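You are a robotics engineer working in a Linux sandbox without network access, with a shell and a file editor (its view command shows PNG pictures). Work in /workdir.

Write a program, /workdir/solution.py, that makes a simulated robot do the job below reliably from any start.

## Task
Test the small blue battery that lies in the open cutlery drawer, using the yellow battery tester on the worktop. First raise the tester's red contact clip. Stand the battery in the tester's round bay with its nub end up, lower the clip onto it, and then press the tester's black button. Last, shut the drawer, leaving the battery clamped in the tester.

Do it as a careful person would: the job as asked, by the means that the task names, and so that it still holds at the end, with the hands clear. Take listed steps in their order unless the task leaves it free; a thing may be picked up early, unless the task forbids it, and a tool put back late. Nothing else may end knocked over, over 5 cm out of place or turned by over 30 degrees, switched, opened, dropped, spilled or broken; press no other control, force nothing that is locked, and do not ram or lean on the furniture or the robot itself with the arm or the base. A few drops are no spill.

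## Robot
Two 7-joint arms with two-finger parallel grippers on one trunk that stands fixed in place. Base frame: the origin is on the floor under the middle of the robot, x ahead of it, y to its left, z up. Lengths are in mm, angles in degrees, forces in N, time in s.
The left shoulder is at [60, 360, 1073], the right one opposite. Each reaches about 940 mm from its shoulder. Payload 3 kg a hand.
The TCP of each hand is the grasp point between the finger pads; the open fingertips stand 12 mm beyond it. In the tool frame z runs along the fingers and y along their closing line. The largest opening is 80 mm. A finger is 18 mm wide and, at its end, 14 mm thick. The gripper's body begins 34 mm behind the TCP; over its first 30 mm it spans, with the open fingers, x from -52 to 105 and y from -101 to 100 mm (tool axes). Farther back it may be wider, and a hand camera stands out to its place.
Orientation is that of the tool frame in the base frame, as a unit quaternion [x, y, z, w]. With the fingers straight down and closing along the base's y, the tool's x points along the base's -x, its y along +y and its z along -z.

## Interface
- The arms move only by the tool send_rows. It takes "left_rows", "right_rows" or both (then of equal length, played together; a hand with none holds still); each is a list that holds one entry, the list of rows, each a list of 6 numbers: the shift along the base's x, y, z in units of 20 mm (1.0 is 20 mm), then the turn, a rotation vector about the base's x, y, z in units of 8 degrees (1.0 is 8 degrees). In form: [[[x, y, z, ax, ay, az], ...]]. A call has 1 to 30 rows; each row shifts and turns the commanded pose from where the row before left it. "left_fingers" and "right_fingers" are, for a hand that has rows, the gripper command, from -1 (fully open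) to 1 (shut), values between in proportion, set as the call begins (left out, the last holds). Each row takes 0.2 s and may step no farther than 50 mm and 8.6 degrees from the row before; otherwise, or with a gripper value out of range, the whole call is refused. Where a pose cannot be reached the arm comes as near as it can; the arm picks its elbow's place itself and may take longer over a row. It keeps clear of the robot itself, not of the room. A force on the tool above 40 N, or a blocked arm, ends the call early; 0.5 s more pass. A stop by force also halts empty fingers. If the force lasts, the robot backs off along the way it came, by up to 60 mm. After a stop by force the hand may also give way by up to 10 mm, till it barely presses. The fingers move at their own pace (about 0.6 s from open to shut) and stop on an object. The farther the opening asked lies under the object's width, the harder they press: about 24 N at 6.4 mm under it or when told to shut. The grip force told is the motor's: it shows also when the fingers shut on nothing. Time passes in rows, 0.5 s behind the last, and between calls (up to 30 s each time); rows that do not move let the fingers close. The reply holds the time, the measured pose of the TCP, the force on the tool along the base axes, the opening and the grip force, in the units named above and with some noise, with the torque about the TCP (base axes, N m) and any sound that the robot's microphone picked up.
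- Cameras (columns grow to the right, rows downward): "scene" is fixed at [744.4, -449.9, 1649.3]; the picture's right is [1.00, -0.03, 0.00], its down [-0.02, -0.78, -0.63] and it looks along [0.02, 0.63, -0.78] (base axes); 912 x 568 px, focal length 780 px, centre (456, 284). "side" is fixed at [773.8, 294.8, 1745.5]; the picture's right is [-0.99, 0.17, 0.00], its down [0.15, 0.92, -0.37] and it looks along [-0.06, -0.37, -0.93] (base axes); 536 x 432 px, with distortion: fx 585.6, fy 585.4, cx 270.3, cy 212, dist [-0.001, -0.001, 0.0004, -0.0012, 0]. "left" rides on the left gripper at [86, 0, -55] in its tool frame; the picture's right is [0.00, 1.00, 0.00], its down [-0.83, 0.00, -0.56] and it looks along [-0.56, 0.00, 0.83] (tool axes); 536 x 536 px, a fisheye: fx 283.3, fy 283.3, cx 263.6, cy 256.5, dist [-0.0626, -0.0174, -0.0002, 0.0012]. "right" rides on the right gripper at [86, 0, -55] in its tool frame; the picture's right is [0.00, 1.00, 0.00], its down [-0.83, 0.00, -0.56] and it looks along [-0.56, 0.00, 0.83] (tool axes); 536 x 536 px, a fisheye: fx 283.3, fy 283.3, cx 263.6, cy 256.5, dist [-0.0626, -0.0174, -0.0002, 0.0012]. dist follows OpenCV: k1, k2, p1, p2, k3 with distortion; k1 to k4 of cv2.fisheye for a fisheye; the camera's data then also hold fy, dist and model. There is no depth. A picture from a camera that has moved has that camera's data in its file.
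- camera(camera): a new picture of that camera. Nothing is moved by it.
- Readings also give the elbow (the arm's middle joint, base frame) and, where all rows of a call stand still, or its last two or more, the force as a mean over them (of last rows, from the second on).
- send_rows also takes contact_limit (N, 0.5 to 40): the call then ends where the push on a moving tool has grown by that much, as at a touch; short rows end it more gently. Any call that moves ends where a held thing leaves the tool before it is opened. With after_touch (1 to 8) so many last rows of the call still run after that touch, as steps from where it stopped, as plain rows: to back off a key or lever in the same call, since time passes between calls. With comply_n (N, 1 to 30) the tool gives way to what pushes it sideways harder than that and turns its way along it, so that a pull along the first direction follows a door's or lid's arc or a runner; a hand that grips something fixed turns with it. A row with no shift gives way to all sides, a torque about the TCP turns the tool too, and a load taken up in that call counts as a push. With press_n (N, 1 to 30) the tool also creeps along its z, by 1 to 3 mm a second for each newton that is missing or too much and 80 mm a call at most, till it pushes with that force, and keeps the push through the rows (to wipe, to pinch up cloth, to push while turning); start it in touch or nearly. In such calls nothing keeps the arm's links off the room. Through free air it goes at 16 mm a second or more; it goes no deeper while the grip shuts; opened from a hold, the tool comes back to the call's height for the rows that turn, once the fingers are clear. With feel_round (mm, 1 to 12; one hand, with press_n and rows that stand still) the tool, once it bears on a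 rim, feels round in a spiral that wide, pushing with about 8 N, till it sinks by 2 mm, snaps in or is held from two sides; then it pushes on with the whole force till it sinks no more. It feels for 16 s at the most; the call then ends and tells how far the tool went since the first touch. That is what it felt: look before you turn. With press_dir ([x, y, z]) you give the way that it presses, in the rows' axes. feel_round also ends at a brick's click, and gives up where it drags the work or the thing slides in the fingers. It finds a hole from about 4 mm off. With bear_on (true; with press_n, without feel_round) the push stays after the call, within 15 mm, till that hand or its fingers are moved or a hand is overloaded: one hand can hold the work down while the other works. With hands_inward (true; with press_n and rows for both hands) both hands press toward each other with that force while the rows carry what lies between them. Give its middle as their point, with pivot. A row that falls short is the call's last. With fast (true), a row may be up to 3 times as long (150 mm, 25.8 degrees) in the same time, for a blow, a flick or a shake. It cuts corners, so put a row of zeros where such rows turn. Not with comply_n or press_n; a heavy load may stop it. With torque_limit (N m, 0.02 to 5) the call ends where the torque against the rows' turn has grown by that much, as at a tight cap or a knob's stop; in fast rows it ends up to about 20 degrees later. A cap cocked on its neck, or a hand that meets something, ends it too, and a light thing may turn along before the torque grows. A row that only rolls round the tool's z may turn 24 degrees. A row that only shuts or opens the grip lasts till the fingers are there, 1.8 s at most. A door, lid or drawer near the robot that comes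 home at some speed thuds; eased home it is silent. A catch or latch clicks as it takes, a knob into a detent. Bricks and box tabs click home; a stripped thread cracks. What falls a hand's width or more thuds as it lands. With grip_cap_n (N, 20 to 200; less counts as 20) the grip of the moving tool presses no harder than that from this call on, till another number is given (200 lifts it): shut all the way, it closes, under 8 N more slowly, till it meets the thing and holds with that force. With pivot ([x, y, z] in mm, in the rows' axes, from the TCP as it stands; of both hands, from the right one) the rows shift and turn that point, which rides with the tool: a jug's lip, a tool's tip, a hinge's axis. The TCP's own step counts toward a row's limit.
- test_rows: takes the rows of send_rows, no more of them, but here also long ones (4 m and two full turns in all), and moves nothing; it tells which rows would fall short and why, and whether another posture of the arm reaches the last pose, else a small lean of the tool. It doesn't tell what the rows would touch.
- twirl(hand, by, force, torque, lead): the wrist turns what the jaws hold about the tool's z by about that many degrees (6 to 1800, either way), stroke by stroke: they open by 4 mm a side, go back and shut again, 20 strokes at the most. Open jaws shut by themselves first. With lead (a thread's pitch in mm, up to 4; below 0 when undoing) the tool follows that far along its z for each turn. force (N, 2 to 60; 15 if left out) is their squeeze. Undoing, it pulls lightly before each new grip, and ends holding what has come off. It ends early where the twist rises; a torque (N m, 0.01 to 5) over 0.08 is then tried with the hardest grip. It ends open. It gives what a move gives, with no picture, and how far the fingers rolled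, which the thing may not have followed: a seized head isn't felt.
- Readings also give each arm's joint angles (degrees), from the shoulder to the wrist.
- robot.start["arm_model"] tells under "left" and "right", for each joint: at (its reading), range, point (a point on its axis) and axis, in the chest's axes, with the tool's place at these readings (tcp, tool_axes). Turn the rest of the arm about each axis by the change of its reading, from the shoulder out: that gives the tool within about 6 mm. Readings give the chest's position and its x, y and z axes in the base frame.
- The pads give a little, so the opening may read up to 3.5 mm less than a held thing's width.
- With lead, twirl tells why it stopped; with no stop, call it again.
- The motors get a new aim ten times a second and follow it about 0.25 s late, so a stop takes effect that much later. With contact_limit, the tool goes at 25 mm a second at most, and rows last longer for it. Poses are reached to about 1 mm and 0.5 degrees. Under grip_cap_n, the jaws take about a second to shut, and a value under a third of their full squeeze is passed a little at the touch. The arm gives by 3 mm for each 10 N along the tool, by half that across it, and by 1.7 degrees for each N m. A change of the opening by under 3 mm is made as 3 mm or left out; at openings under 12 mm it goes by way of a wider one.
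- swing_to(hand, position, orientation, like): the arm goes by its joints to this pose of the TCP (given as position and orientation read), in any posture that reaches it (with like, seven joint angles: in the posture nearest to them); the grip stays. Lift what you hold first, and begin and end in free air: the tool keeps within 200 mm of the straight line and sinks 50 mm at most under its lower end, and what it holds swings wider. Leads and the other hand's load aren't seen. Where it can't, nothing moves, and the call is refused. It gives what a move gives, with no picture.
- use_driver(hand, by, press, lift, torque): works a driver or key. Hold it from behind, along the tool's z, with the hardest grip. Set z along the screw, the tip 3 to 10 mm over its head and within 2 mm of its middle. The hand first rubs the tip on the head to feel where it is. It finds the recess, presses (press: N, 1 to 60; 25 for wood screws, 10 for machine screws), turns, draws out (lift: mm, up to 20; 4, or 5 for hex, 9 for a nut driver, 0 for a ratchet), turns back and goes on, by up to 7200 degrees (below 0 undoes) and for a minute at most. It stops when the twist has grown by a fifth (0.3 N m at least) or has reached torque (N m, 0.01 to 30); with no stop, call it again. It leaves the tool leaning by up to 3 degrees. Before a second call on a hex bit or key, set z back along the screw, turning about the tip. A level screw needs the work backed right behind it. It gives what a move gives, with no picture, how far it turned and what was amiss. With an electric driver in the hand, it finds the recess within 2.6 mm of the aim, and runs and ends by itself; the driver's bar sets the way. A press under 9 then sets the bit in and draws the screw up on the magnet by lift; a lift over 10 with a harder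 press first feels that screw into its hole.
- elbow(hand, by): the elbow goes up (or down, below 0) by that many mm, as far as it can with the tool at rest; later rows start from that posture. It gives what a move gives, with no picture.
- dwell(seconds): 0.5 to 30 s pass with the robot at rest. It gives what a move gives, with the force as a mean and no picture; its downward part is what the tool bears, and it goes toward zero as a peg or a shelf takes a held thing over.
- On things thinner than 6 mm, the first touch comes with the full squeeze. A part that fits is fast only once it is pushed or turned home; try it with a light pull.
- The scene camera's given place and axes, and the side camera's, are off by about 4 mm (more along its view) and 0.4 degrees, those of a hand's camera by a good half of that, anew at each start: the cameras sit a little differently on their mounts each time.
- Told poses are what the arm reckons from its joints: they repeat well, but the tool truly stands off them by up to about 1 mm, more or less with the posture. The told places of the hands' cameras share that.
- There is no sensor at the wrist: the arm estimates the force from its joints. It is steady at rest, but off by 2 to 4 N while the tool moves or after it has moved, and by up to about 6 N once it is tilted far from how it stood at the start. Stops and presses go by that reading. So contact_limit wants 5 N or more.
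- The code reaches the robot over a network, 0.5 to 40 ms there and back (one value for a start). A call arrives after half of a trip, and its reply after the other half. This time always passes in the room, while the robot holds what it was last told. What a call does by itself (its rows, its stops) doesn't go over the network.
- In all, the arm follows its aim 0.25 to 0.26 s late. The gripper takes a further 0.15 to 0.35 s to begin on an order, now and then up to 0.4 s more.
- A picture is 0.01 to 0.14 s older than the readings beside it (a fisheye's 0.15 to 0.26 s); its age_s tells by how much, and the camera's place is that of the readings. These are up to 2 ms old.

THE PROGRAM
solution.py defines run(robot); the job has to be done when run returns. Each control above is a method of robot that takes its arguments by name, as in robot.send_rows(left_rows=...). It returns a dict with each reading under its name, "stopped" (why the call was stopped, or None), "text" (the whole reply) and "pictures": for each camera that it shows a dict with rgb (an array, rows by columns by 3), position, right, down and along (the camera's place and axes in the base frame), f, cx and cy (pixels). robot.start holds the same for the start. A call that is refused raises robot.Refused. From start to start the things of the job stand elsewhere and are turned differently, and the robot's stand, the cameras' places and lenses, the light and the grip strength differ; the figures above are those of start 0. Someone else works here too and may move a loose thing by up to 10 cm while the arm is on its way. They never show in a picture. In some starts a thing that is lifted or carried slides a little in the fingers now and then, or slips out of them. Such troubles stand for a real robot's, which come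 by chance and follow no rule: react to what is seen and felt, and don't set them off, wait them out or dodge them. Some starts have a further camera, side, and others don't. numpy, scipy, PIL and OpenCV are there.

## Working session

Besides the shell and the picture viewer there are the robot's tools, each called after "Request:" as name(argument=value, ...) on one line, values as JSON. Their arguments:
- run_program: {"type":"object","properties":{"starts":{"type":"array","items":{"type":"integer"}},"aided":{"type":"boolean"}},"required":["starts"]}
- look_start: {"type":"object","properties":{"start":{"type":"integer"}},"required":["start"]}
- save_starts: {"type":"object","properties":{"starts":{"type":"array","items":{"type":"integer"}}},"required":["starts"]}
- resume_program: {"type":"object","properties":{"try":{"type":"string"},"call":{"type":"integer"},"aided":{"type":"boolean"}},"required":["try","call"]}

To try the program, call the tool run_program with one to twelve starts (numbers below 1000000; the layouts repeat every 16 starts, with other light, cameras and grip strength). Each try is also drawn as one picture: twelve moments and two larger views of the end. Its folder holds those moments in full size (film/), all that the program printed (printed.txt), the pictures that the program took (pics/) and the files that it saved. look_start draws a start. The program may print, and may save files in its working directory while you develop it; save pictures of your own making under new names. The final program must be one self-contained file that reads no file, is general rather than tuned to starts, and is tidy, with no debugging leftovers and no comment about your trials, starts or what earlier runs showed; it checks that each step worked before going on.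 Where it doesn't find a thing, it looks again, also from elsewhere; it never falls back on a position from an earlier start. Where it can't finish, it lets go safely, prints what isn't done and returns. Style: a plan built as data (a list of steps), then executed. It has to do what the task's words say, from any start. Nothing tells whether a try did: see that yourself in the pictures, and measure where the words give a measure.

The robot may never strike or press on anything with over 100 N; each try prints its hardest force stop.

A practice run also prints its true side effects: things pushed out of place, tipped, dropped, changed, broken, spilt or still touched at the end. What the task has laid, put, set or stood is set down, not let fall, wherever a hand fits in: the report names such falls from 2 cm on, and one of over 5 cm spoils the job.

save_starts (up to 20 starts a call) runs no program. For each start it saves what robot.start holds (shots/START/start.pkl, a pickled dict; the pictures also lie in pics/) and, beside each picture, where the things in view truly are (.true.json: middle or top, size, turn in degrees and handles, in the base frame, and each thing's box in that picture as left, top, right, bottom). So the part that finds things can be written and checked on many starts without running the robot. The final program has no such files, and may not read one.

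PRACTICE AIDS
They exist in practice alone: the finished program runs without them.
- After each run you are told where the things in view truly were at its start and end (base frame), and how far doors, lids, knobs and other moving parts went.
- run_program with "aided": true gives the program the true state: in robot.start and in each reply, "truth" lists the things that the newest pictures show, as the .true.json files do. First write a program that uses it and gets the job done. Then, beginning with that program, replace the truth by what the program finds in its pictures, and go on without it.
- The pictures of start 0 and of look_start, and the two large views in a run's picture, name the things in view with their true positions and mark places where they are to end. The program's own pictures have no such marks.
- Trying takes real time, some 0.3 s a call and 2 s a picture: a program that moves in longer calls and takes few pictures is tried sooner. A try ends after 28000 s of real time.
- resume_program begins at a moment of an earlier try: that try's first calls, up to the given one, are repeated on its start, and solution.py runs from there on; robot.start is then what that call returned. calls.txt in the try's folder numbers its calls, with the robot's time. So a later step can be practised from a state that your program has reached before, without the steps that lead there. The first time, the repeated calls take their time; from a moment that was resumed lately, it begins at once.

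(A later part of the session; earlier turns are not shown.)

```bash
cd /workdir; wc -l src/*; cat src/1_geometry.py src/2_shapes.py
```

```text
  176 src/1_geometry.py
   68 src/2_shapes.py
  175 src/3_vision.py
  191 src/4_finding.py
  267 src/5_arms.py
  614 src/6_job.py
 1491 total
"""Test the blue battery from the cutlery drawer in the yellow tester, then shut the drawer.

Things are found by fitting models of their shapes to the pictures. Moves are checked against a
model of the arms and the furniture before they are made. PLAN, at the end, lists the steps.
Lengths are in mm and angles in degrees; positions are in the base frame unless noted.
"""
from collections import namedtuple
from functools import lru_cache
from itertools import combinations, product

import cv2
import numpy as np
from scipy.spatial import ConvexHull
from scipy.spatial.transform import Rotation

UP = np.array([0.0, 0.0, 1.0])
HANDS = ("left", "right")


class Trouble(Exception):
    """A step did not go as meant; it may be tried again."""


# ------------------------------------------------------------------------------------ geometry

def unit(vectors):
    vectors = np.asarray(vectors, float)
    return vectors / (np.linalg.norm(vectors, axis=-1, keepdims=True) + 1e-12)


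def sin(angle):
    return np.sin(np.radians(angle))


def cos(angle):
    return np.cos(np.radians(angle))


def wrap(angle):
    return (angle + 180.0) % 360.0 - 180.0


def level(heading):
    """The horizontal unit vector with this heading."""
    return np.array([cos(heading), sin(heading), 0.0])


def heading_of(vector):
    return np.degrees(np.arctan2(vector[1], vector[0]))


def turn(vector):
    """The rotation matrix of a rotation vector."""
    return cv2.Rodrigues(np.radians(np.asarray(vector, float)))[0]


def turn_between(first, second):
    """The rotation vector that takes one set of axes to another."""
    return Rotation.from_matrix(second @ first.T).as_rotvec(degrees=True)


def grid(*ranges):
    return np.array(list(product(*ranges)), float)


class Frame(namedtuple("Frame", "origin axes")):
    """A rigid placement; the columns of axes are its x, y and z."""

    @staticmethod
    def upright(x, y, z, heading):
        return Frame(np.array([x, y, z], float), turn(UP * heading))

    def world(self, points):
        return np.asarray(points, float) @ self.axes.T + self.origin

    def local(self, points):
        return (np.asarray(points, float) - self.origin) @ self.axes


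class Pose(namedtuple("Pose", "point heading lean")):
    """A hand pose with a level closing line.

    The hand leans back towards its heading with the camera on its upper side; with a negative
    lean it leans the opposite way with the camera on its lower side.
    """

    @property
    def axes(self):
        out = level(self.heading)
        x = UP * sin(self.lean) - out * cos(self.lean)
        z = -UP * cos(self.lean) - out * sin(self.lean)
        return np.column_stack([x, level(self.heading + 90.0), z])

    @property
    def frame(self):
        return Frame(self.point, self.axes)

    def shifted(self, shift):
        return self._replace(point=self.point + shift)

    def backed(self, distance):
        return self.shifted(-self.axes[:, 2] * distance)

    def way_to(self, goal, stride, twist):
        """Poses from here to the goal, no farther apart than the stride and the twist."""
        turning = np.hypot(goal.heading - self.heading, goal.lean - self.lean)
        count = int(max(np.linalg.norm(goal.point - self.point) / stride, turning / twist)) + 1
        return [Pose(*(a + (b - a) * (i + 1) / count for a, b in zip(self, goal)))
                for i in range(count)]

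    @staticmethod
    def placing(spot, target, heading, lean):
        """The pose that brings a spot of the tool frame to a target."""
        pose = Pose(np.asarray(target, float), heading, lean)
        return pose.shifted(-pose.axes @ spot)


class Solid:
    """A convex part, with points sampled along its edges."""

    def __init__(self, corners, colour=None, spacing=2.0):
        hull = ConvexHull(corners)
        self.colour = colour
        self.normals, self.offsets = hull.equations[:, :3], hull.equations[:, 3]
        self.middle = hull.points.mean(0)
        self.radius = np.linalg.norm(hull.points - self.middle, axis=1).max()
        samples = []
        for face, (simplex, neighbours) in enumerate(zip(hull.simplices, hull.neighbors)):
            for opposite, other in enumerate(neighbours):
                if face < other and self.normals[face] @ self.normals[other] < 0.9999:
                    a, b = hull.points[np.delete(simplex, opposite)]
                    count = int(np.ceil(np.linalg.norm(b - a) / spacing))
                    samples += [(a + (b - a) * (i + 0.5) / count, unit(b - a), (face, other))
                                for i in range(count)]
        self.points, self.tangents, self.faces = (np.array(column) for column in zip(*samples))

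    def skin(self, spacing=12.0):
        """Points spread over the edges and faces."""
        points = grid(*[np.linspace(low, high, int((high - low) / spacing) + 2)
                        for low, high in zip(self.points.min(0), self.points.max(0))])
        depth = (points @ self.normals.T + self.offsets).max(1)
        return np.vstack([self.points, points[(depth < 0.01) & (depth > -2.0)]])

    def outline(self, eye):
        """The points of the silhouette as seen from the eye, and their outward directions."""
        facing = self.normals @ eye + self.offsets > 0
        rim = facing[self.faces[:, 0]] != facing[self.faces[:, 1]]
        points = self.points[rim]
        outward = unit(np.cross(self.tangents[rim], points - eye))
        return points, outward * np.sign(((points - self.middle) * outward).sum(1))[:, None]

    def hides(self, eye, points, grown):
        """Which points lie behind this part, grown by a margin, as seen from the eye."""
        height = self.normals @ eye + self.offsets - grown
        rate = (points - eye) @ self.normals.T
        crossing = -height / np.where(abs(rate) < 1e-9, 1e-9, rate)
        enter = np.where(rate < 0, crossing, 0.0).max(1)
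        leave = np.where(rate >= 0, crossing, 1.0).min(1)
        return np.maximum(enter, 0.0) < np.minimum(leave, 1.0)


def box(xs, ys, zs, rounding=0.0):
    """The corners of a box whose edges may be rounded."""
    corners = grid(*[(low + rounding, high - rounding) for low, high in (xs, ys, zs)])
    if not rounding:
        return corners
    octant = np.unique(np.round([[cos(a) * cos(b), sin(a) * cos(b), sin(b)]
                                 for a, b in product((0, 30, 60, 90), repeat=2)], 9), axis=0)
    return np.vstack([c + rounding * octant * np.sign(c - corners.mean(0)) for c in corners])


def cylinder(x, y, radius, zs):
    return np.array([[x + radius * cos(a), y + radius * sin(a), z]
                     for a in range(0, 360, 10) for z in zs])


# ------------------------------------------------------------------------- shapes of the things

# Tester frame: on the worktop under the bay, x towards the dial, y towards the button.
BAY_FLOOR, BAY_RIM = 30.0, 47.5
HINGE = np.array([0.0, -16.0, 81.0])
BUTTON = np.array([0.0, 39.5, 30.5])
DIAL = np.array([58.4, 15.8, 27.0])
TESTER = [Solid(box((-17, 93.3), (-19.8, 50.7), (0, 25.7), 4.0), "yellow", 3.0),
          Solid(cylinder(*DIAL[:2], 30.5, (26, DIAL[2])), "plain", 4.0),
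          Solid(cylinder(*BUTTON[:2], 7.8, (26.3, BUTTON[2])), "black"),
          Solid(box((-11.1, 11.1), (-11.1, 11.1), (26, BAY_RIM), 1.5), "black", 1.5),
          Solid(box((-5.6, 5.6), (-18.8, -14.2), (26, 77)), "black")]
CLIP = Solid(box((-9, 9), (0.6, 42.6), (1.2, 4.7)), "red")

# Battery frame: at its middle, z towards the nub, which is at the end with the black band.
CELL_RADIUS, CELL_HALF = 7.0, 25.0
CELL_BODY = Solid(cylinder(0, 0, CELL_RADIUS, (-CELL_HALF, 11.5)), "blue", 1.5)
CELL_BAND = Solid(cylinder(0, 0, CELL_RADIUS, (11.5, 23.5)), "black", 1.5)

# Drawer frame: over the middle of its front face at the worktop's height, x into the cupboard.
DRAWER_FLOOR = -132.0
FRONT_TOP, WALL_TOP = -45.0, -60.0
FRONT_DEPTH = 30.0
HANDLE, HANDLE_RADIUS = np.array([-31.0, 0.0, -102.0]), 6.0
OVERHANG, WORKTOP_UNDERSIDE = 18.0, -38.0

# Tool frame.
LENS, LENS_AXIS = np.array([86.0, 0.0, -55.0]), unit([-0.5624, 0.0, 0.8269])
PALM = [Solid(box((-20, 20), (-101, 101), (-100, -34)), spacing=8.0),
        Solid(box((-52, -20), (-16, 16), (-82, -42)), spacing=6.0)]
CAMERA = Solid(np.array([[x, y, z] for x, z in ((78, -61), (97, -50), (111, -72), (93, -83))
                         for y in (-13, 13)], float), spacing=6.0)

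UPPER_TIP, LOWER_TIP = np.array([9.0, 0.0, 12.0]), np.array([-9.0, 0.0, 12.0])
# The battery's middle when it is held for standing it up: 45 degrees off the fingers, by its nub end.
HELD_AT = 15.0
HELD_CELL = (HELD_AT * np.array([1.0, 0.0, 1.0]) + 8.5 * np.array([-1.0, 0.0, 1.0])) * sin(45)


@lru_cache(maxsize=None)
def finger_solids(opening):
    tip = box((-9, 9), (0, 14), (-6, 12))
    knuckle = np.vstack([grid((-9, 9), (8, 15), (-6,)), grid((-11, 11), (10, 26), (-22, -34))])
    return [Solid((part + [0, opening / 2, 0]) * [1, side, 1], spacing=4.0)
            for side in (-1, 1) for part in (tip, knuckle)]


def clip_frame(tester, angle):
    return Frame(tester.world(HINGE), tester.axes @ turn([angle, 0.0, 0.0]))


def cell_frame(centre, nub):
    z = unit(nub)
    x = unit(np.cross([0.6, 0.5, 0.62], z))
    return Frame(centre, np.column_stack([x, np.cross(z, x), z]))


def placed_parts(state):
    """(name, solid, frame) for each part of the tester and the battery, where the state has them."""
    tester = Frame.upright(*state["tester"])
    parts = [("tester", solid, tester) for solid in TESTER]
    parts.append(("clip", CLIP, clip_frame(tester, state["clip"][0])))
    if "cell" in state:
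        cell = cell_frame(state["cell"], state["nub"])
        parts += [("cell", CELL_BODY, cell), ("band", CELL_BAND, cell)]
    return parts
```

```bash
cd /workdir; cat src/3_vision.py src/4_finding.py
```

```text
# ------------------------------------------------------------------------------------ pictures

class View:
    """A white-balanced picture with its camera and the hands that may be in the way."""

    def __init__(self, name, picture, readings):
        self.name = name
        axes = np.column_stack([picture[key] for key in ("right", "down", "along")])
        self.told = Frame(np.array(picture["position"], float), axes)
        self.focal = np.array([picture["f"], picture.get("fy", picture["f"])])
        self.centre = np.array([picture["cx"], picture["cy"]])
        self.fisheye = picture.get("model") == "fisheye"
        self.distortion = picture.get("dist")
        self.hands = []
        for hand in HANDS:
            tool = tool_frame(readings, hand)
            solids = PALM + finger_solids(round(readings[hand + "_width"]))
            self.hands += [(solid, tool) for solid in solids + [CAMERA] * (hand != name)]

        rgb = cv2.GaussianBlur(np.asarray(picture["rgb"], np.float32), (0, 0), 0.6)
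        lit = rgb[(rgb.min(2) > 50) & (rgb.max(2) < 240)]
        self.rgb = rgb / np.median(lit / lit.mean(1, keepdims=True), axis=0)
        r, g, b = cv2.split(self.rgb)
        total = r + g + b + 30.0
        yellow = (np.minimum(r, 1.4 * g) - b) / total / 0.35
        self.maps = {"yellow": yellow, "plain": -yellow, "red": (r - g) / total / 0.4,
                     "blue": (b - r) / total / 0.3, "black": -np.log(total / 400.0) / 1.2}

    def camera(self, state):
        """The camera's frame, corrected for how it sits on its mount."""
        mount = state.get(self.name + " mount")
        if mount is None:
            return self.told
        return Frame(self.told.world(mount[:3]), self.told.axes @ turn(mount[3:]))

    def bend(self, angle):
        return angle * np.polyval([*self.distortion[::-1], 1.0], angle * angle)

    def project(self, points, state):
        seen = self.camera(state).local(points)
        if self.fisheye:
            radius = np.hypot(seen[..., 0], seen[..., 1]) + 1e-9
            scale = self.bend(np.minimum(np.arctan2(radius, seen[..., 2]), 1.4)) / radius
        else:
            scale = 1.0 / np.maximum(seen[..., 2], 1.0)
        return self.centre + self.focal * seen[..., :2] * scale[..., None]

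    def rays(self, pixels, state):
        flat = (np.asarray(pixels, float) - self.centre) / self.focal
        radius = np.linalg.norm(flat, axis=-1, keepdims=True) + 1e-9
        angles = np.linspace(0.0, 1.3, 200)
        angle = np.interp(radius, self.bend(angles), angles) if self.fisheye else np.arctan(radius)
        seen = np.concatenate([flat / radius * np.sin(angle), np.cos(angle)], axis=-1)
        return seen @ self.camera(state).axes.T

    def shows(self, pixels):
        size = np.array(self.rgb.shape[1::-1])
        inside = ((pixels > 3) & (pixels < size - 4)).all(-1)
        if self.fisheye:
            inside &= np.linalg.norm(pixels - self.centre, axis=-1) < 0.51 * size[0]
        return inside

    def hidden(self, points, state):
        """Which points are behind a hand."""
        eye = self.camera(state).origin
        return np.any([solid.hides(tool.local(eye), tool.local(points), 1.5)
                       for solid, tool in self.hands], axis=0)


def tool_frame(readings, hand):
    return Frame(np.array(readings[hand + "_position"], float),
                 Rotation.from_quat(readings[hand + "_orientation"]).as_matrix())


def sample(image, pixels):
    """The image's values at pixel positions of any shape."""
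    flat = pixels.reshape(-1, pixels.shape[-2], 2).astype(np.float32)
    values = cv2.remap(image, flat, None, cv2.INTER_LINEAR, borderMode=cv2.BORDER_REPLICATE)
    return values.reshape(pixels.shape[:-1] + image.shape[2:])


Match = namedtuple("Match", "view part points normals pixels weights scale")


def match_outlines(view, state, names, reach):
    """For each visible outline point of the parts, the edge within reach (mm) that fits best."""
    parts = placed_parts(state)
    eye = view.camera(state).origin
    matches = []
    for index, (name, solid, frame) in enumerate(parts):
        points, outward = solid.outline(frame.local(eye))
        if name not in names or not len(points):
            continue
        spots = frame.world(points)
        pixels = view.project(spots, state)
        free = view.shows(pixels) & ~view.hidden(spots, state)
        for _, other, place in parts:
            if other is not solid:
                free &= ~other.hides(place.local(eye), place.local(spots + unit(eye - spots)), 0.2)
        if not free.any():
            continue
        points, pixels = points[free], pixels[free]
        normals = view.project(frame.world(points + outward[free]), state) - pixels
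        scale = np.linalg.norm(normals, axis=1).mean()
        span = max(2.0, reach * scale)
        normals = unit(normals)
        steps = np.arange(-span - 1.0, span + 1.01, 0.25)
        line = pixels[:, None] + normals[:, None] * steps[:, None]
        colour, rgb = sample(view.maps[solid.colour], line), sample(view.rgb, line)
        fall = np.clip((colour[:, :-8] - colour[:, 8:]) / 0.3, 0.0, 1.0)
        change = np.linalg.norm(rgb[:, :-8] - rgb[:, 8:], axis=2)
        steps = steps[4:-4]
        strength = fall * change
        best = (fall * np.sqrt(change) * np.exp(-0.7 * (steps / span) ** 2)).argmax(1)
        near = abs(steps - steps[best][:, None]) <= 1.5
        peak = (strength * near).max(1)
        crest = np.clip(strength * near - 0.6 * peak[:, None], 0.0, None) + 1e-9
        offsets = (crest * steps).sum(1) / crest.sum(1)
        weights = np.clip((peak - 6.0) / 25.0, 0.0, 1.0)
        matches.append(Match(view, index, points, normals, pixels + normals * offsets[:, None],
                             weights, scale))
    return matches


def misses(match, state, parts):
    seen = match.view.project(parts[match.part][2].world(match.points), state)
    return ((seen - match.pixels) * match.normals).sum(1)


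def refine(views, state, slack, reaches=(6.0, 4.0, 2.5, 1.5, 1.2)):
    """Fit the outlines of the tester, the battery or both to the views.

    slack tells how far each entry of the state may be off; other entries stay. Gives the new
    state and, for each kind of part, the share of its outline that then lies on an edge.
    """
    def varied(change):
        new, used = dict(state), 0
        for key, leeway in slack.items():
            new[key] = state[key] + change[used:used + len(state[key])] * leeway
            used += len(state[key])
        return new

    def errors(change):
        new = varied(change)
        parts = placed_parts(new)
        return np.concatenate([misses(match, new, parts) for match in matches])

    change = np.zeros(sum(len(state[key]) for key in slack))
    names = ["tester", "clip"] * ("tester" in slack) + ["cell", "band"] * ("cell" in slack)
    for reach in reaches:
        matches = [match for view in views
                   for match in match_outlines(view, varied(change), names, reach)]
        if not matches:
            return state, dict.fromkeys(names, 0.0)
        owners = np.repeat(range(len(matches)), [len(match.points) for match in matches])
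        trust = np.concatenate([match.weights for match in matches])
        grain = np.array([max(1.0, 0.6 * match.scale) for match in matches])[owners]
        now = errors(change)
        slopes = [(errors(change + 0.01 * step) - now) / 0.01 for step in np.eye(len(change))]
        # Blur makes each outline seem a little wider or narrower; that is solved for too.
        system = np.column_stack(slopes + [0.3 * np.eye(len(matches))[owners]])
        now -= system[:, :len(change)] @ change
        solution = np.concatenate([change, np.zeros(len(matches))])
        for _ in range(6):
            misfit = (now + system @ solution) / (0.5 * reach * grain)
            weights = 0.2 * trust / grain ** 2 / (1.0 + misfit ** 2)
            normal = system.T @ (system * weights[:, None]) + np.eye(len(solution))
            solution = -np.linalg.solve(normal, system.T @ (now * weights))
        change = solution[:len(change)]
    good = (abs(errors(change)) < grain) & (trust > 0.2)
    kinds = np.array([placed_parts(state)[match.part][0] for match in matches])[owners]
    return varied(change), {name: good[kinds == name].sum() / max((kinds == name).sum(), 15)
                            for name in names}


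# ------------------------------------------------------------------------------ finding things

def spots(views, state, colour, size, heights):
    """Places at the given heights, best first, where the views show a patch like this."""
    patches = []
    for index, view in enumerate(views):
        mask = (view.maps[colour] > 0.5).astype(np.uint8)
        mask = cv2.morphologyEx(mask, cv2.MORPH_CLOSE, np.ones((3, 3), np.uint8))
        _, _, stats, centres = cv2.connectedComponentsWithStats(mask)
        patches += [(index, view.camera(state).origin, view.rays(centre, state),
                     np.sqrt(area) / view.focal[0])
                    for area, centre in zip(stats[1:, 4], centres[1:]) if area >= 12]
    if not patches:
        return []
    owners, eyes, rays, widths = (np.array(column) for column in zip(*patches))
    found = []
    for eye, ray in zip(eyes, rays):
        points = eye + ray * ((np.asarray(heights) - eye[2]) / ray[2])[:, None]
        distances = ((points[:, None] - eyes) * rays).sum(2)
        gaps = np.linalg.norm(np.cross(points[:, None] - eyes, rays), axis=2)
        sized = (widths * distances > 0.35 * size) & (widths * distances < 1.6 * size)
        votes = sized * np.exp(-(gaps / (0.4 * size)) ** 2)
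        votes = sum(votes[:, owners == index].max(1) for index in set(owners))
        found.append((votes.max(), points[votes.argmax()]))
    kept = []
    for votes, point in sorted(found, key=lambda item: -item[0]):
        if votes > 0.9 and all(np.linalg.norm(point - other) > 0.5 * size for other in kept):
            kept.append(point)
    return kept[:4]


def spread(places, probes):
    """Where probe points of an upright frame lie for each place (x, y, z, heading)."""
    c, s = cos(places[:, 3:]), sin(places[:, 3:])
    x, y, z = probes.T
    return places[:, None, :3] + np.stack([c * x - s * y, s * x + c * y, z + 0 * c], axis=2)


def tint(views, state, colour, points):
    """For each set of points, how much of a colour the views show there."""
    total = 0.0
    for view in views:
        pixels = view.project(points, state)
        total += (np.clip(sample(view.maps[colour], pixels), 0.0, 1.0) * view.shows(pixels)).mean(1)
    return total / len(views)


def search_tester(views, state, heights):
    """Rough places of the tester, best first."""
    ring = cylinder(0, 0, 1.0, (0,))[::4]
    dial = DIAL + 21.0 * ring
    casing = np.vstack([grid((-11, 18, 87), (20, 45), (25,)), grid((18, 30, 87), (-15,), (25,)),
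                        grid((-15, 12, 38, 64, 91), (-18, 49), (12,))])
    around = np.vstack([grid((-10, 38, 86), (-32, 63), (12,)), grid((-29, 105), (-10, 40), (12,))])
    dark = np.vstack([BUTTON, [0, 0, 38], [0, 0, 45]])

    def scores(places):
        return sum(weight * tint(views, state, colour, spread(places, probes))
                   for weight, colour, probes in
                   ((1.5, "yellow", casing), (-0.7, "yellow", around), (-0.7, "yellow", dial),
                    (0.4, "black", dark), (-0.4, "black", dial)))

    found = []
    for spot in spots(views, state, "yellow", 70.0, np.asarray(heights) + 18.0):
        shifts = range(-24, 25, 8)
        places = grid(shifts, shifts, (-18,), range(0, 360, 10)) + [*spot, 0]
        places[:, :3] = spread(places, -np.array([[38.0, 15.0, 0.0]]))[:, 0]
        best = places[scores(places).argmax()]
        shifts = range(-9, 10, 3)
        places = best + grid(shifts, shifts, range(-12, 13, 4) if len(heights) > 1 else (0,), shifts)
        found.append((scores(places).max(), places[scores(places).argmax()]))
    return [place for _, place in sorted(found, key=lambda item: -item[0])]


def clip_redness(views, state, angles):
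    tester = Frame.upright(*state["tester"])
    probes = grid((-7, 0, 7), range(10, 42, 5), (3,))
    return tint(views, state, "red",
                np.array([clip_frame(tester, angle).world(probes) for angle in angles]))


def search_clip(views, state):
    """The angle at which the clip covers the most red."""
    angles = np.arange(-2.0, 114.0, 2.0)
    redness = clip_redness(views, state, angles)
    return np.median(angles[redness >= 0.95 * redness.max()])


def cell_tint(views, state, colour, middles, nubs, probes):
    """The tint at probes (sideways, towards the camera, towards the nub) of batteries so placed."""
    total = 0.0
    for view in views:
        aside = unit(np.cross(nubs, view.camera(state).origin - middles))
        axes = np.stack([aside, np.cross(aside, nubs), nubs], axis=1)
        total += tint([view], state, colour, middles[:, None] + probes @ axes)
    return total / len(views)


ON_BAND = grid((-4, 4), (5.5,), (15, 21))


def search_cell(views, state, heights, rises):
    """Rough (middle, direction of the nub) of the battery, best first."""
    nubs = [level(heading) * cos(rise) + UP * sin(rise) for rise in rises
            for heading in range(0, 360, 20 if rise else 6)]
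    shifts = grid((-4, -2, 0, 2, 4), (-4, -2, 0, 2, 4), (0,))
    nubs, shifts = np.repeat(nubs, len(shifts), axis=0), np.tile(shifts, (len(nubs), 1))
    found = []
    for spot in spots(views, state, "blue", 21.0, heights):
        middles = spot + shifts + 6.5 * nubs
        scores = sum(weight * cell_tint(views, state, colour, middles, nubs, probes)
                     for weight, colour, probes in (
                         (1.0, "blue", grid((-4.5, 4.5), (5,), (-23, -15, -7, 1, 9))),
                         (-0.4, "blue", ON_BAND), (0.5, "black", ON_BAND),
                         (-0.4, "blue", grid((-10, 10), (0,), (-22, -8, 6))),
                         (-0.3, "black", grid((0,), (0,), (-38, 38)))))
        scores = scores - 0.1 * abs(nubs[:, 2]) - 0.002 * np.linalg.norm(shifts, axis=1)
        found.append((scores.max(), middles[scores.argmax()], nubs[scores.argmax()]))
    return [item[1:] for item in sorted(found, key=lambda item: -item[0])]


def band_fits(views, state):
    """Whether the battery stops being blue towards the end that is taken for its nub."""
    band, body = (cell_tint(views, state, "blue", state["cell"][None], unit(state["nub"])[None], probes)
                  for probes in (ON_BAND, ON_BAND - [0, 0, 16]))
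    return band[0] < 0.6 * body[0]


def contrast(views, state, places, lines):
    """For each place, how clearly the views show straight level edges along its lines."""
    pieces = np.vstack([np.linspace(*line, 5) for line in lines])
    across = np.repeat([2.5 * unit(np.cross(np.subtract(*line), UP)) for line in lines], 5, axis=0)
    sides = [spread(places, pieces + side * across) for side in (-1, 1)]
    total = 0.0
    for view in views:
        first, second = (view.project(points, state) for points in sides)
        step = sample(view.maps["black"], first) - sample(view.maps["black"], second)
        step = np.clip(step / 0.2, -1.0, 1.0) * view.shows(first)
        total += abs(step.reshape(len(places), -1, 5).mean(2)).mean(1)
    return total / len(views)


def lines_across(x, z, half):
    ends = np.linspace(-half, half, round(half / 40) + 1)
    return [((x, a, z), (x, b, z)) for a, b in zip(ends, ends[1:])]


FRONT_LINES = (lines_across(0, FRONT_TOP, 235) + lines_across(19, FRONT_TOP, 235)
               + lines_across(HANDLE[0] - HANDLE_RADIUS, HANDLE[2], 90))
SIDE_LINES = ([((2, y, FRONT_TOP), (17, y, FRONT_TOP)) for y in (-240, 240)] * 2
              + [((x, y, WALL_TOP), (x + 70, y, WALL_TOP))
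                 for x in (40, 110) for y in (-206, -198, 198, 206)])
EDGE_LINES = lines_across(0, 0, 320) + lines_across(0, WORKTOP_UNDERSIDE, 320)


def search_drawer(views, state):
    """The open drawer's place, how far it stands out from the worktop, and how clear it was."""
    x, y, z, _ = state["tester"]
    places = grid(np.arange(x - 550, x - 120, 3.0), (y / 2,), (z,), range(-12, 13, 2))
    found = []
    for place in places[np.argsort(-contrast(views, state, places, FRONT_LINES))[:6]]:
        row = place + np.outer(np.arange(-200, 201, 3), [*level(place[3] + 90), 0])
        scores = contrast(views, state, row, FRONT_LINES + SIDE_LINES)
        found.append((scores.max(), row[scores.argmax()]))
    places = max(found, key=lambda item: item[0])[1] + grid(
        range(-4, 5), range(-4, 5), (0,), np.arange(-1.5, 1.6, 0.5))
    scores = contrast(views, state, places, FRONT_LINES + SIDE_LINES)
    drawer = places[scores.argmax()]
    depths = np.arange(120.0, Frame.upright(*drawer).local([x, y, z])[0] - 10.0)
    row = drawer + np.outer(depths, [*level(drawer[3]), 0])
    edges = contrast(views, state, row, EDGE_LINES)
    return drawer, depths[edges.argmax()], min(scores.max(), edges.max())


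def needle_angle(view, state):
    """The direction, in the tester's frame, of the darkest spoke on the dial's scale."""
    angles = np.arange(-150.0, -29.0, 3.0)
    spokes = np.array([[DIAL + 1.5 * UP + radius * level(angle) for radius in range(6, 15)]
                       for angle in angles])
    pixels = view.project(Frame.upright(*state["tester"]).world(spokes), state)
    return angles[np.median(sample(view.maps["black"], pixels), axis=1).argmax()]


def clutter(view, state, points):
    """The share of these points at which the view shows an edge."""
    pixels = view.project(points, state)
    shade = view.maps["black"]
    edges = abs(shade - cv2.GaussianBlur(shade, (0, 0), 3.0)) > 0.03
    return np.where(view.shows(pixels), sample(edges.astype(np.float32), pixels[None])[0], 0.3).mean()
```

```bash
cd /workdir; cat src/5_arms.py
```

```text
# ------------------------------------------------------------------------- the arms in the room

class Arm:
    """The kinematics of one arm, from the model that the robot gives."""

    def __init__(self, start, hand):
        model = start["arm_model"][hand]
        chest = Frame(np.array(start["chest position"]), np.array(start["chest axes"]).T)
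        self.at = np.array(model["at"])
        self.low, self.high = np.array(model["range"]).T + [[4.0], [-4.0]]
        self.low[3] = 33.0  # the elbow does not straighten any further
        self.points, self.axes = chest.world(model["point"]), unit(model["axis"]) @ chest.axes.T
        self.tool = Frame(chest.world(model["tcp"]), chest.axes @ np.array(model["tool_axes"]).T)
        self.casing_side = -1.0 if hand == "left" else 1.0

    def place(self, joints):
        """The tool's frame and each joint's point and axis."""
        moved, points, axes = Frame(np.zeros(3), np.eye(3)), [], []
        for point, axis, change in zip(self.points, self.axes, joints - self.at):
            points.append(moved.world(point))
            axes.append(moved.axes @ axis)
            turned = moved.axes @ turn(axis * change)
            moved = Frame(points[-1] - turned @ point, turned)
        tool = Frame(moved.world(self.tool.origin), moved.axes @ self.tool.axes)
        return tool, np.array(points), np.array(axes)

    def solve(self, goal, joints):
        """Joint angles near the given ones that bring the tool to the goal, or None."""
        for _ in range(25):
            tool, points, axes = self.place(joints)
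            error = np.concatenate([(goal.origin - tool.origin) / 300.0,
                                    cv2.Rodrigues(goal.axes @ tool.axes.T)[0].ravel()])
            if np.linalg.norm(error) < 0.003:
                return joints
            jacobian = np.vstack([np.cross(axes, tool.origin - points).T / 300.0, axes.T])
            for _ in range(2):
                damped = jacobian @ jacobian.T + 0.002 * np.eye(6)
                step = np.degrees(jacobian.T @ np.linalg.solve(damped, error))
                jacobian = jacobian * np.where(step > 0, joints < self.high, joints > self.low)
            joints = np.clip(joints + np.clip(step, -15.0, 15.0), self.low, self.high)
        return None

    def balls(self, joints):
        """Centres and radii of balls that cover the wrist and the forearm."""
        tool, points, axes = self.place(joints)
        forearm = np.linspace(points[5], points[3], 6)
        wrist = tool.world(grid((0,), (0,), (-125, -165, -205, -245)))
        bumps = tool.world(grid((0,), (-65, 65), (-138,)))
        casing = forearm[:3] + np.outer([78.0, 70.0, 45.0], self.casing_side * axes[5])
        centres = np.vstack([forearm, casing, wrist, bumps])
        return centres, np.repeat([62.0, 55.0, 50.0, 33.0], [6, 3, 4, 2])


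@lru_cache(maxsize=None)
def hand_points(opening, tips=True):
    """Points on the hand's surface, in the tool frame, with or without the finger tips."""
    points = np.vstack([solid.skin() for solid in PALM + [CAMERA] + finger_solids(opening)])
    return points if tips else points[points[:, 2] < -10.0]


class Room:
    """Obstacles: boxes, each given as (frame, corners, distance to keep from it)."""

    def __init__(self, blocks):
        lows = np.array([corners.min(0) for _, corners, _ in blocks])
        highs = np.array([corners.max(0) for _, corners, _ in blocks])
        self.axes = np.array([frame.axes for frame, _, _ in blocks])
        self.middles = np.array([frame.origin @ frame.axes for frame, _, _ in blocks])
        self.middles += (lows + highs) / 2
        self.halves = (highs - lows) / 2
        self.margins = np.array([margin for _, _, margin in blocks])

    def gap(self, points, radii=0.0):
        """How far the points, or balls, keep from the obstacles."""
        beyond = abs(points @ self.axes - self.middles[:, None]) - self.halves[:, None]
        gaps = np.linalg.norm(np.maximum(beyond, 0.0), axis=2) + np.minimum(beyond.max(2), 0.0)
        return (gaps - self.margins[:, None] - radii).min()


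def furniture(state, touching=False):
    """The blocks of the tester, the cupboard and the drawer, as far as they are known."""
    if "tester" not in state:
        return []
    tester = Frame.upright(*state["tester"])
    blocks = [(tester, solid.points, 3.0) for solid in TESTER]
    if not touching:
        blocks.append((clip_frame(tester, state["clip"][0]), CLIP.points, 4.0))
    if "drawer" not in state:
        return blocks + [(tester, box((-900, 900), (-900, 900), (-900, 0)), 10.0)]
    drawer, edge = Frame.upright(*state["drawer"]), state["edge"]
    return blocks + [(drawer, box(*sides), margin) for sides, margin in (
        (((edge + 4, 900), (-900, 900), (-36, -10)), 8.0),
        (((edge + OVERHANG, 900), (-900, 900), (-900, -36)), 3.0),
        (((0, edge + OVERHANG), (-206, 206), (-190, DRAWER_FLOOR)), -2.0),
        (((0, 19), (-240, 240), (-190, FRONT_TOP)), 5.0),
        (((19, FRONT_DEPTH), (-206, 206), (-190, WALL_TOP)), 4.0),
        (((0, edge + OVERHANG), (-206, -198), (-190, WALL_TOP)), 6.0),
        (((0, edge + OVERHANG), (198, 206), (-190, WALL_TOP)), 6.0),
        (((HANDLE[0] - 6, 0), (-100, 100), (HANDLE[2] - 6, HANDLE[2] + 6)), 4.0))]


def other(hand):
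    return HANDS[hand == "left"]


def wound(pose):
    """The same pose with its heading within the wrist's range."""
    return pose._replace(heading=(pose.heading + 228.0) % 360.0 - 228.0)


class Body:
    """The robot: its readings, checked moves and pictures, and what it has found so far."""

    def __init__(self, robot):
        self.robot, self.readings = robot, robot.start
        self.arms = {hand: Arm(robot.start, hand) for hand in HANDS}
        self.cameras = list(robot.start["pictures"])
        self.state = {name + " mount": np.zeros(6) for name in self.cameras}
        self.headings = dict.fromkeys(HANDS, 0.0)
        self.settled = True

    def pose(self, hand):
        tool = tool_frame(self.readings, hand)
        heading = self.headings[hand] + wrap(heading_of(tool.axes[:, 1]) - 90 - self.headings[hand])
        return Pose(tool.origin, heading, np.degrees(np.arctan2(tool.axes[2, 0], -tool.axes[2, 2])))

    def joints(self, hand):
        return np.array(self.readings[hand + "_joint angles"], float)

    def width(self, hand):
        return self.readings[hand + "_width"]

    def look(self, *cameras):
        if not self.settled:
            self.readings, self.settled = self.robot.dwell(seconds=0.5), True
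        return [View(name, self.robot.camera(camera=name)["pictures"][name], self.readings)
                for name in cameras]

    def send(self, hand, rows, **options):
        self.readings = self.robot.send_rows(**{hand + "_rows": [rows]}, **options)
        self.settled = False

    def grip(self, hand, opening):
        if abs(self.width(hand) - opening) > 1.5:
            self.send(hand, [[0.0] * 6] * 6, **{hand + "_fingers": 1.0 - opening / 40.0})

    def play(self, hand, poses, **options):
        """Go through the poses, one a row. Tells whether something stopped the hand."""
        for first in range(0, len(poses), 30):
            batch = poses[first:first + 30]
            frames = [tool_frame(self.readings, hand)] + [pose.frame for pose in batch]
            self.send(hand, [[*map(float, (b.origin - a.origin) / 20.0),
                              *map(float, turn_between(a.axes, b.axes) / 8.0)]
                             for a, b in zip(frames, frames[1:])], **options)
            tool = tool_frame(self.readings, hand)
            misfits = [np.linalg.norm([*(tool.origin - frame.origin) / 2.0,
                                       *turn_between(tool.axes, frame.axes)]) for frame in frames]
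            if np.argmin(misfits):
                self.headings[hand] = batch[np.argmin(misfits) - 1].heading
            if self.readings["stopped"]:
                return True
            if misfits[-1] > 4.0:
                raise Trouble(f"the {hand} hand did not get where it was sent")
        return False

    def slide(self, hand, goal, stride=10.0):
        """Go straight to a pose; nothing is to be met on the way."""
        if self.play(hand, self.pose(hand).way_to(wound(goal), stride, 7.0)):
            raise Trouble(f"the {hand} hand was stopped: {self.readings['stopped']}")

    def feel(self, hand, goal, force, stride=2.0):
        """Go straight towards a pose until something is touched. Tells whether it was."""
        return self.play(hand, self.pose(hand).way_to(wound(goal), stride, 2.0),
                         contact_limit=force)

    def room(self, hand):
        """What this hand has to keep clear of: the furniture and the other arm."""
        tool = tool_frame(self.readings, other(hand))
        parts = PALM + [CAMERA] + finger_solids(round(self.width(other(hand))))
        balls = zip(*self.arms[other(hand)].balls(self.joints(other(hand))))
        return Room(furniture(self.state) + [(tool, solid.points, 15.0) for solid in parts]
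                    + [(Frame(centre, np.eye(3)), np.zeros((1, 3)), radius + 15.0)
                       for centre, radius in balls])

    def follows(self, hand, poses, joints, room):
        """The joint angles after going through the poses with the arm clear, or None."""
        for pose in poses:
            joints = self.arms[hand].solve(pose.frame, joints)
            if joints is None or room.gap(*self.arms[hand].balls(joints)) < 0.0:
                return None
        return joints

    def can_take(self, hand, poses, opening, touching=False):
        """Whether the hand fits at all of these poses and the arm reaches them.

        touching leaves the finger tips and the clip out of account.
        """
        room = Room(furniture(self.state, touching))
        poses = [wound(pose) for pose in poses]
        points = hand_points(opening, not touching)
        if any(room.gap(pose.frame.world(points)) < 0.0 for pose in poses):
            return False
        arm = self.arms[hand]
        joints = arm.at
        for pose in Pose(arm.tool.origin, 0.0, 0.0).way_to(poses[0], 120.0, 25.0):
            solved = arm.solve(pose.frame, joints)
            joints = joints if solved is None else solved
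        return self.follows(hand, poses, joints, room) is not None

    def over_furniture(self, point):
        """Whether a thing that slipped here would land in the drawer or on the worktop."""
        x, y, _ = Frame.upright(*self.state["drawer"]).local(point)
        return x > self.state["edge"] or (x > FRONT_DEPTH and abs(y) < 198.0)

    def routes(self, start, goal):
        """Ways from one pose to another, each a list of poses; the shortest come first."""
        found = [[goal]]
        for away, off, rise, upright in product((0.0, 70.0), (0.0, 70.0), (0.0, 50.0, 110.0, 180.0),
                                                (False, True)):
            first, last = start.backed(away), goal.backed(off)
            ends = [pose._replace(lean=0.0) if upright else pose for pose in (first, last)]
            top = max(first.point[2], last.point[2]) + rise
            overs = [pose.shifted(UP * (top - pose.point[2])) for pose in ends]
            found.append([first, *overs, last, goal])
            middle = (overs[0].point + overs[1].point) / 2
            hubs = [middle - [nearer, 0.0, 0.0] for nearer in (100.0, 200.0)]
            if "drawer" in self.state:
                hubs.append(Frame.upright(*self.state["drawer"]).world([120.0, 0.0, 30.0 + rise]))
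            found += [[first, *(pose._replace(point=hub) for pose in ends), last, goal]
                      for hub in hubs]
        return sorted(found, key=lambda route: sum(
            len(a.way_to(b, 10.0, 2.5)) for a, b in zip([start] + route, route)))

    def go(self, hand, goal, opening=None, load=None):
        """Take the hand to a pose by a clear way, with a new opening or the points of its load."""
        start, goal, room = self.pose(hand), wound(goal), self.room(hand)
        width = round(self.width(hand))
        narrowest = width if opening is None else min(width, opening)
        points = hand_points(narrowest)
        points = points if load is None else np.vstack([points, load])
        ends = [(pose.point, room.gap(pose.frame.world(points))) for pose in (start, goal)]
        if ends[1][1] < -3.0:
            raise Trouble(f"something is where the {hand} hand has to go")

        def clear(pose, wanted):
            needed = min(gap - 1.5 + 0.05 * np.linalg.norm(pose.point - end) for end, gap in ends)
            return (room.gap(pose.frame.world(points)) >= min(needed, wanted)
                    and (load is None or wanted < 10.0 or self.over_furniture(pose.point)))

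        least = min(3.0, ends[0][1] - 1.5, ends[1][1] - 1.5)
        for wanted, route in product((10.0, least), self.routes(start, goal)):
            legs = [(a, b) for a, b in zip([start] + route, route)
                    if len(a.way_to(b, 0.5, 0.5)) > 1]
            poses = [pose for a, b in legs for pose in a.way_to(b, 12.0, 4.0)]
            if (all(clear(pose, wanted) for pose in poses)
                    and self.follows(hand, poses[::-2][::-1], self.joints(hand), room) is not None):
                break
        else:
            raise Trouble(f"there is no clear way for the {hand} hand")
        if narrowest < width:
            self.grip(hand, narrowest)
        for _, pose in legs:
            self.slide(hand, pose, 35.0 if load is None else 25.0)
        if opening is not None:
            self.grip(hand, opening)
```

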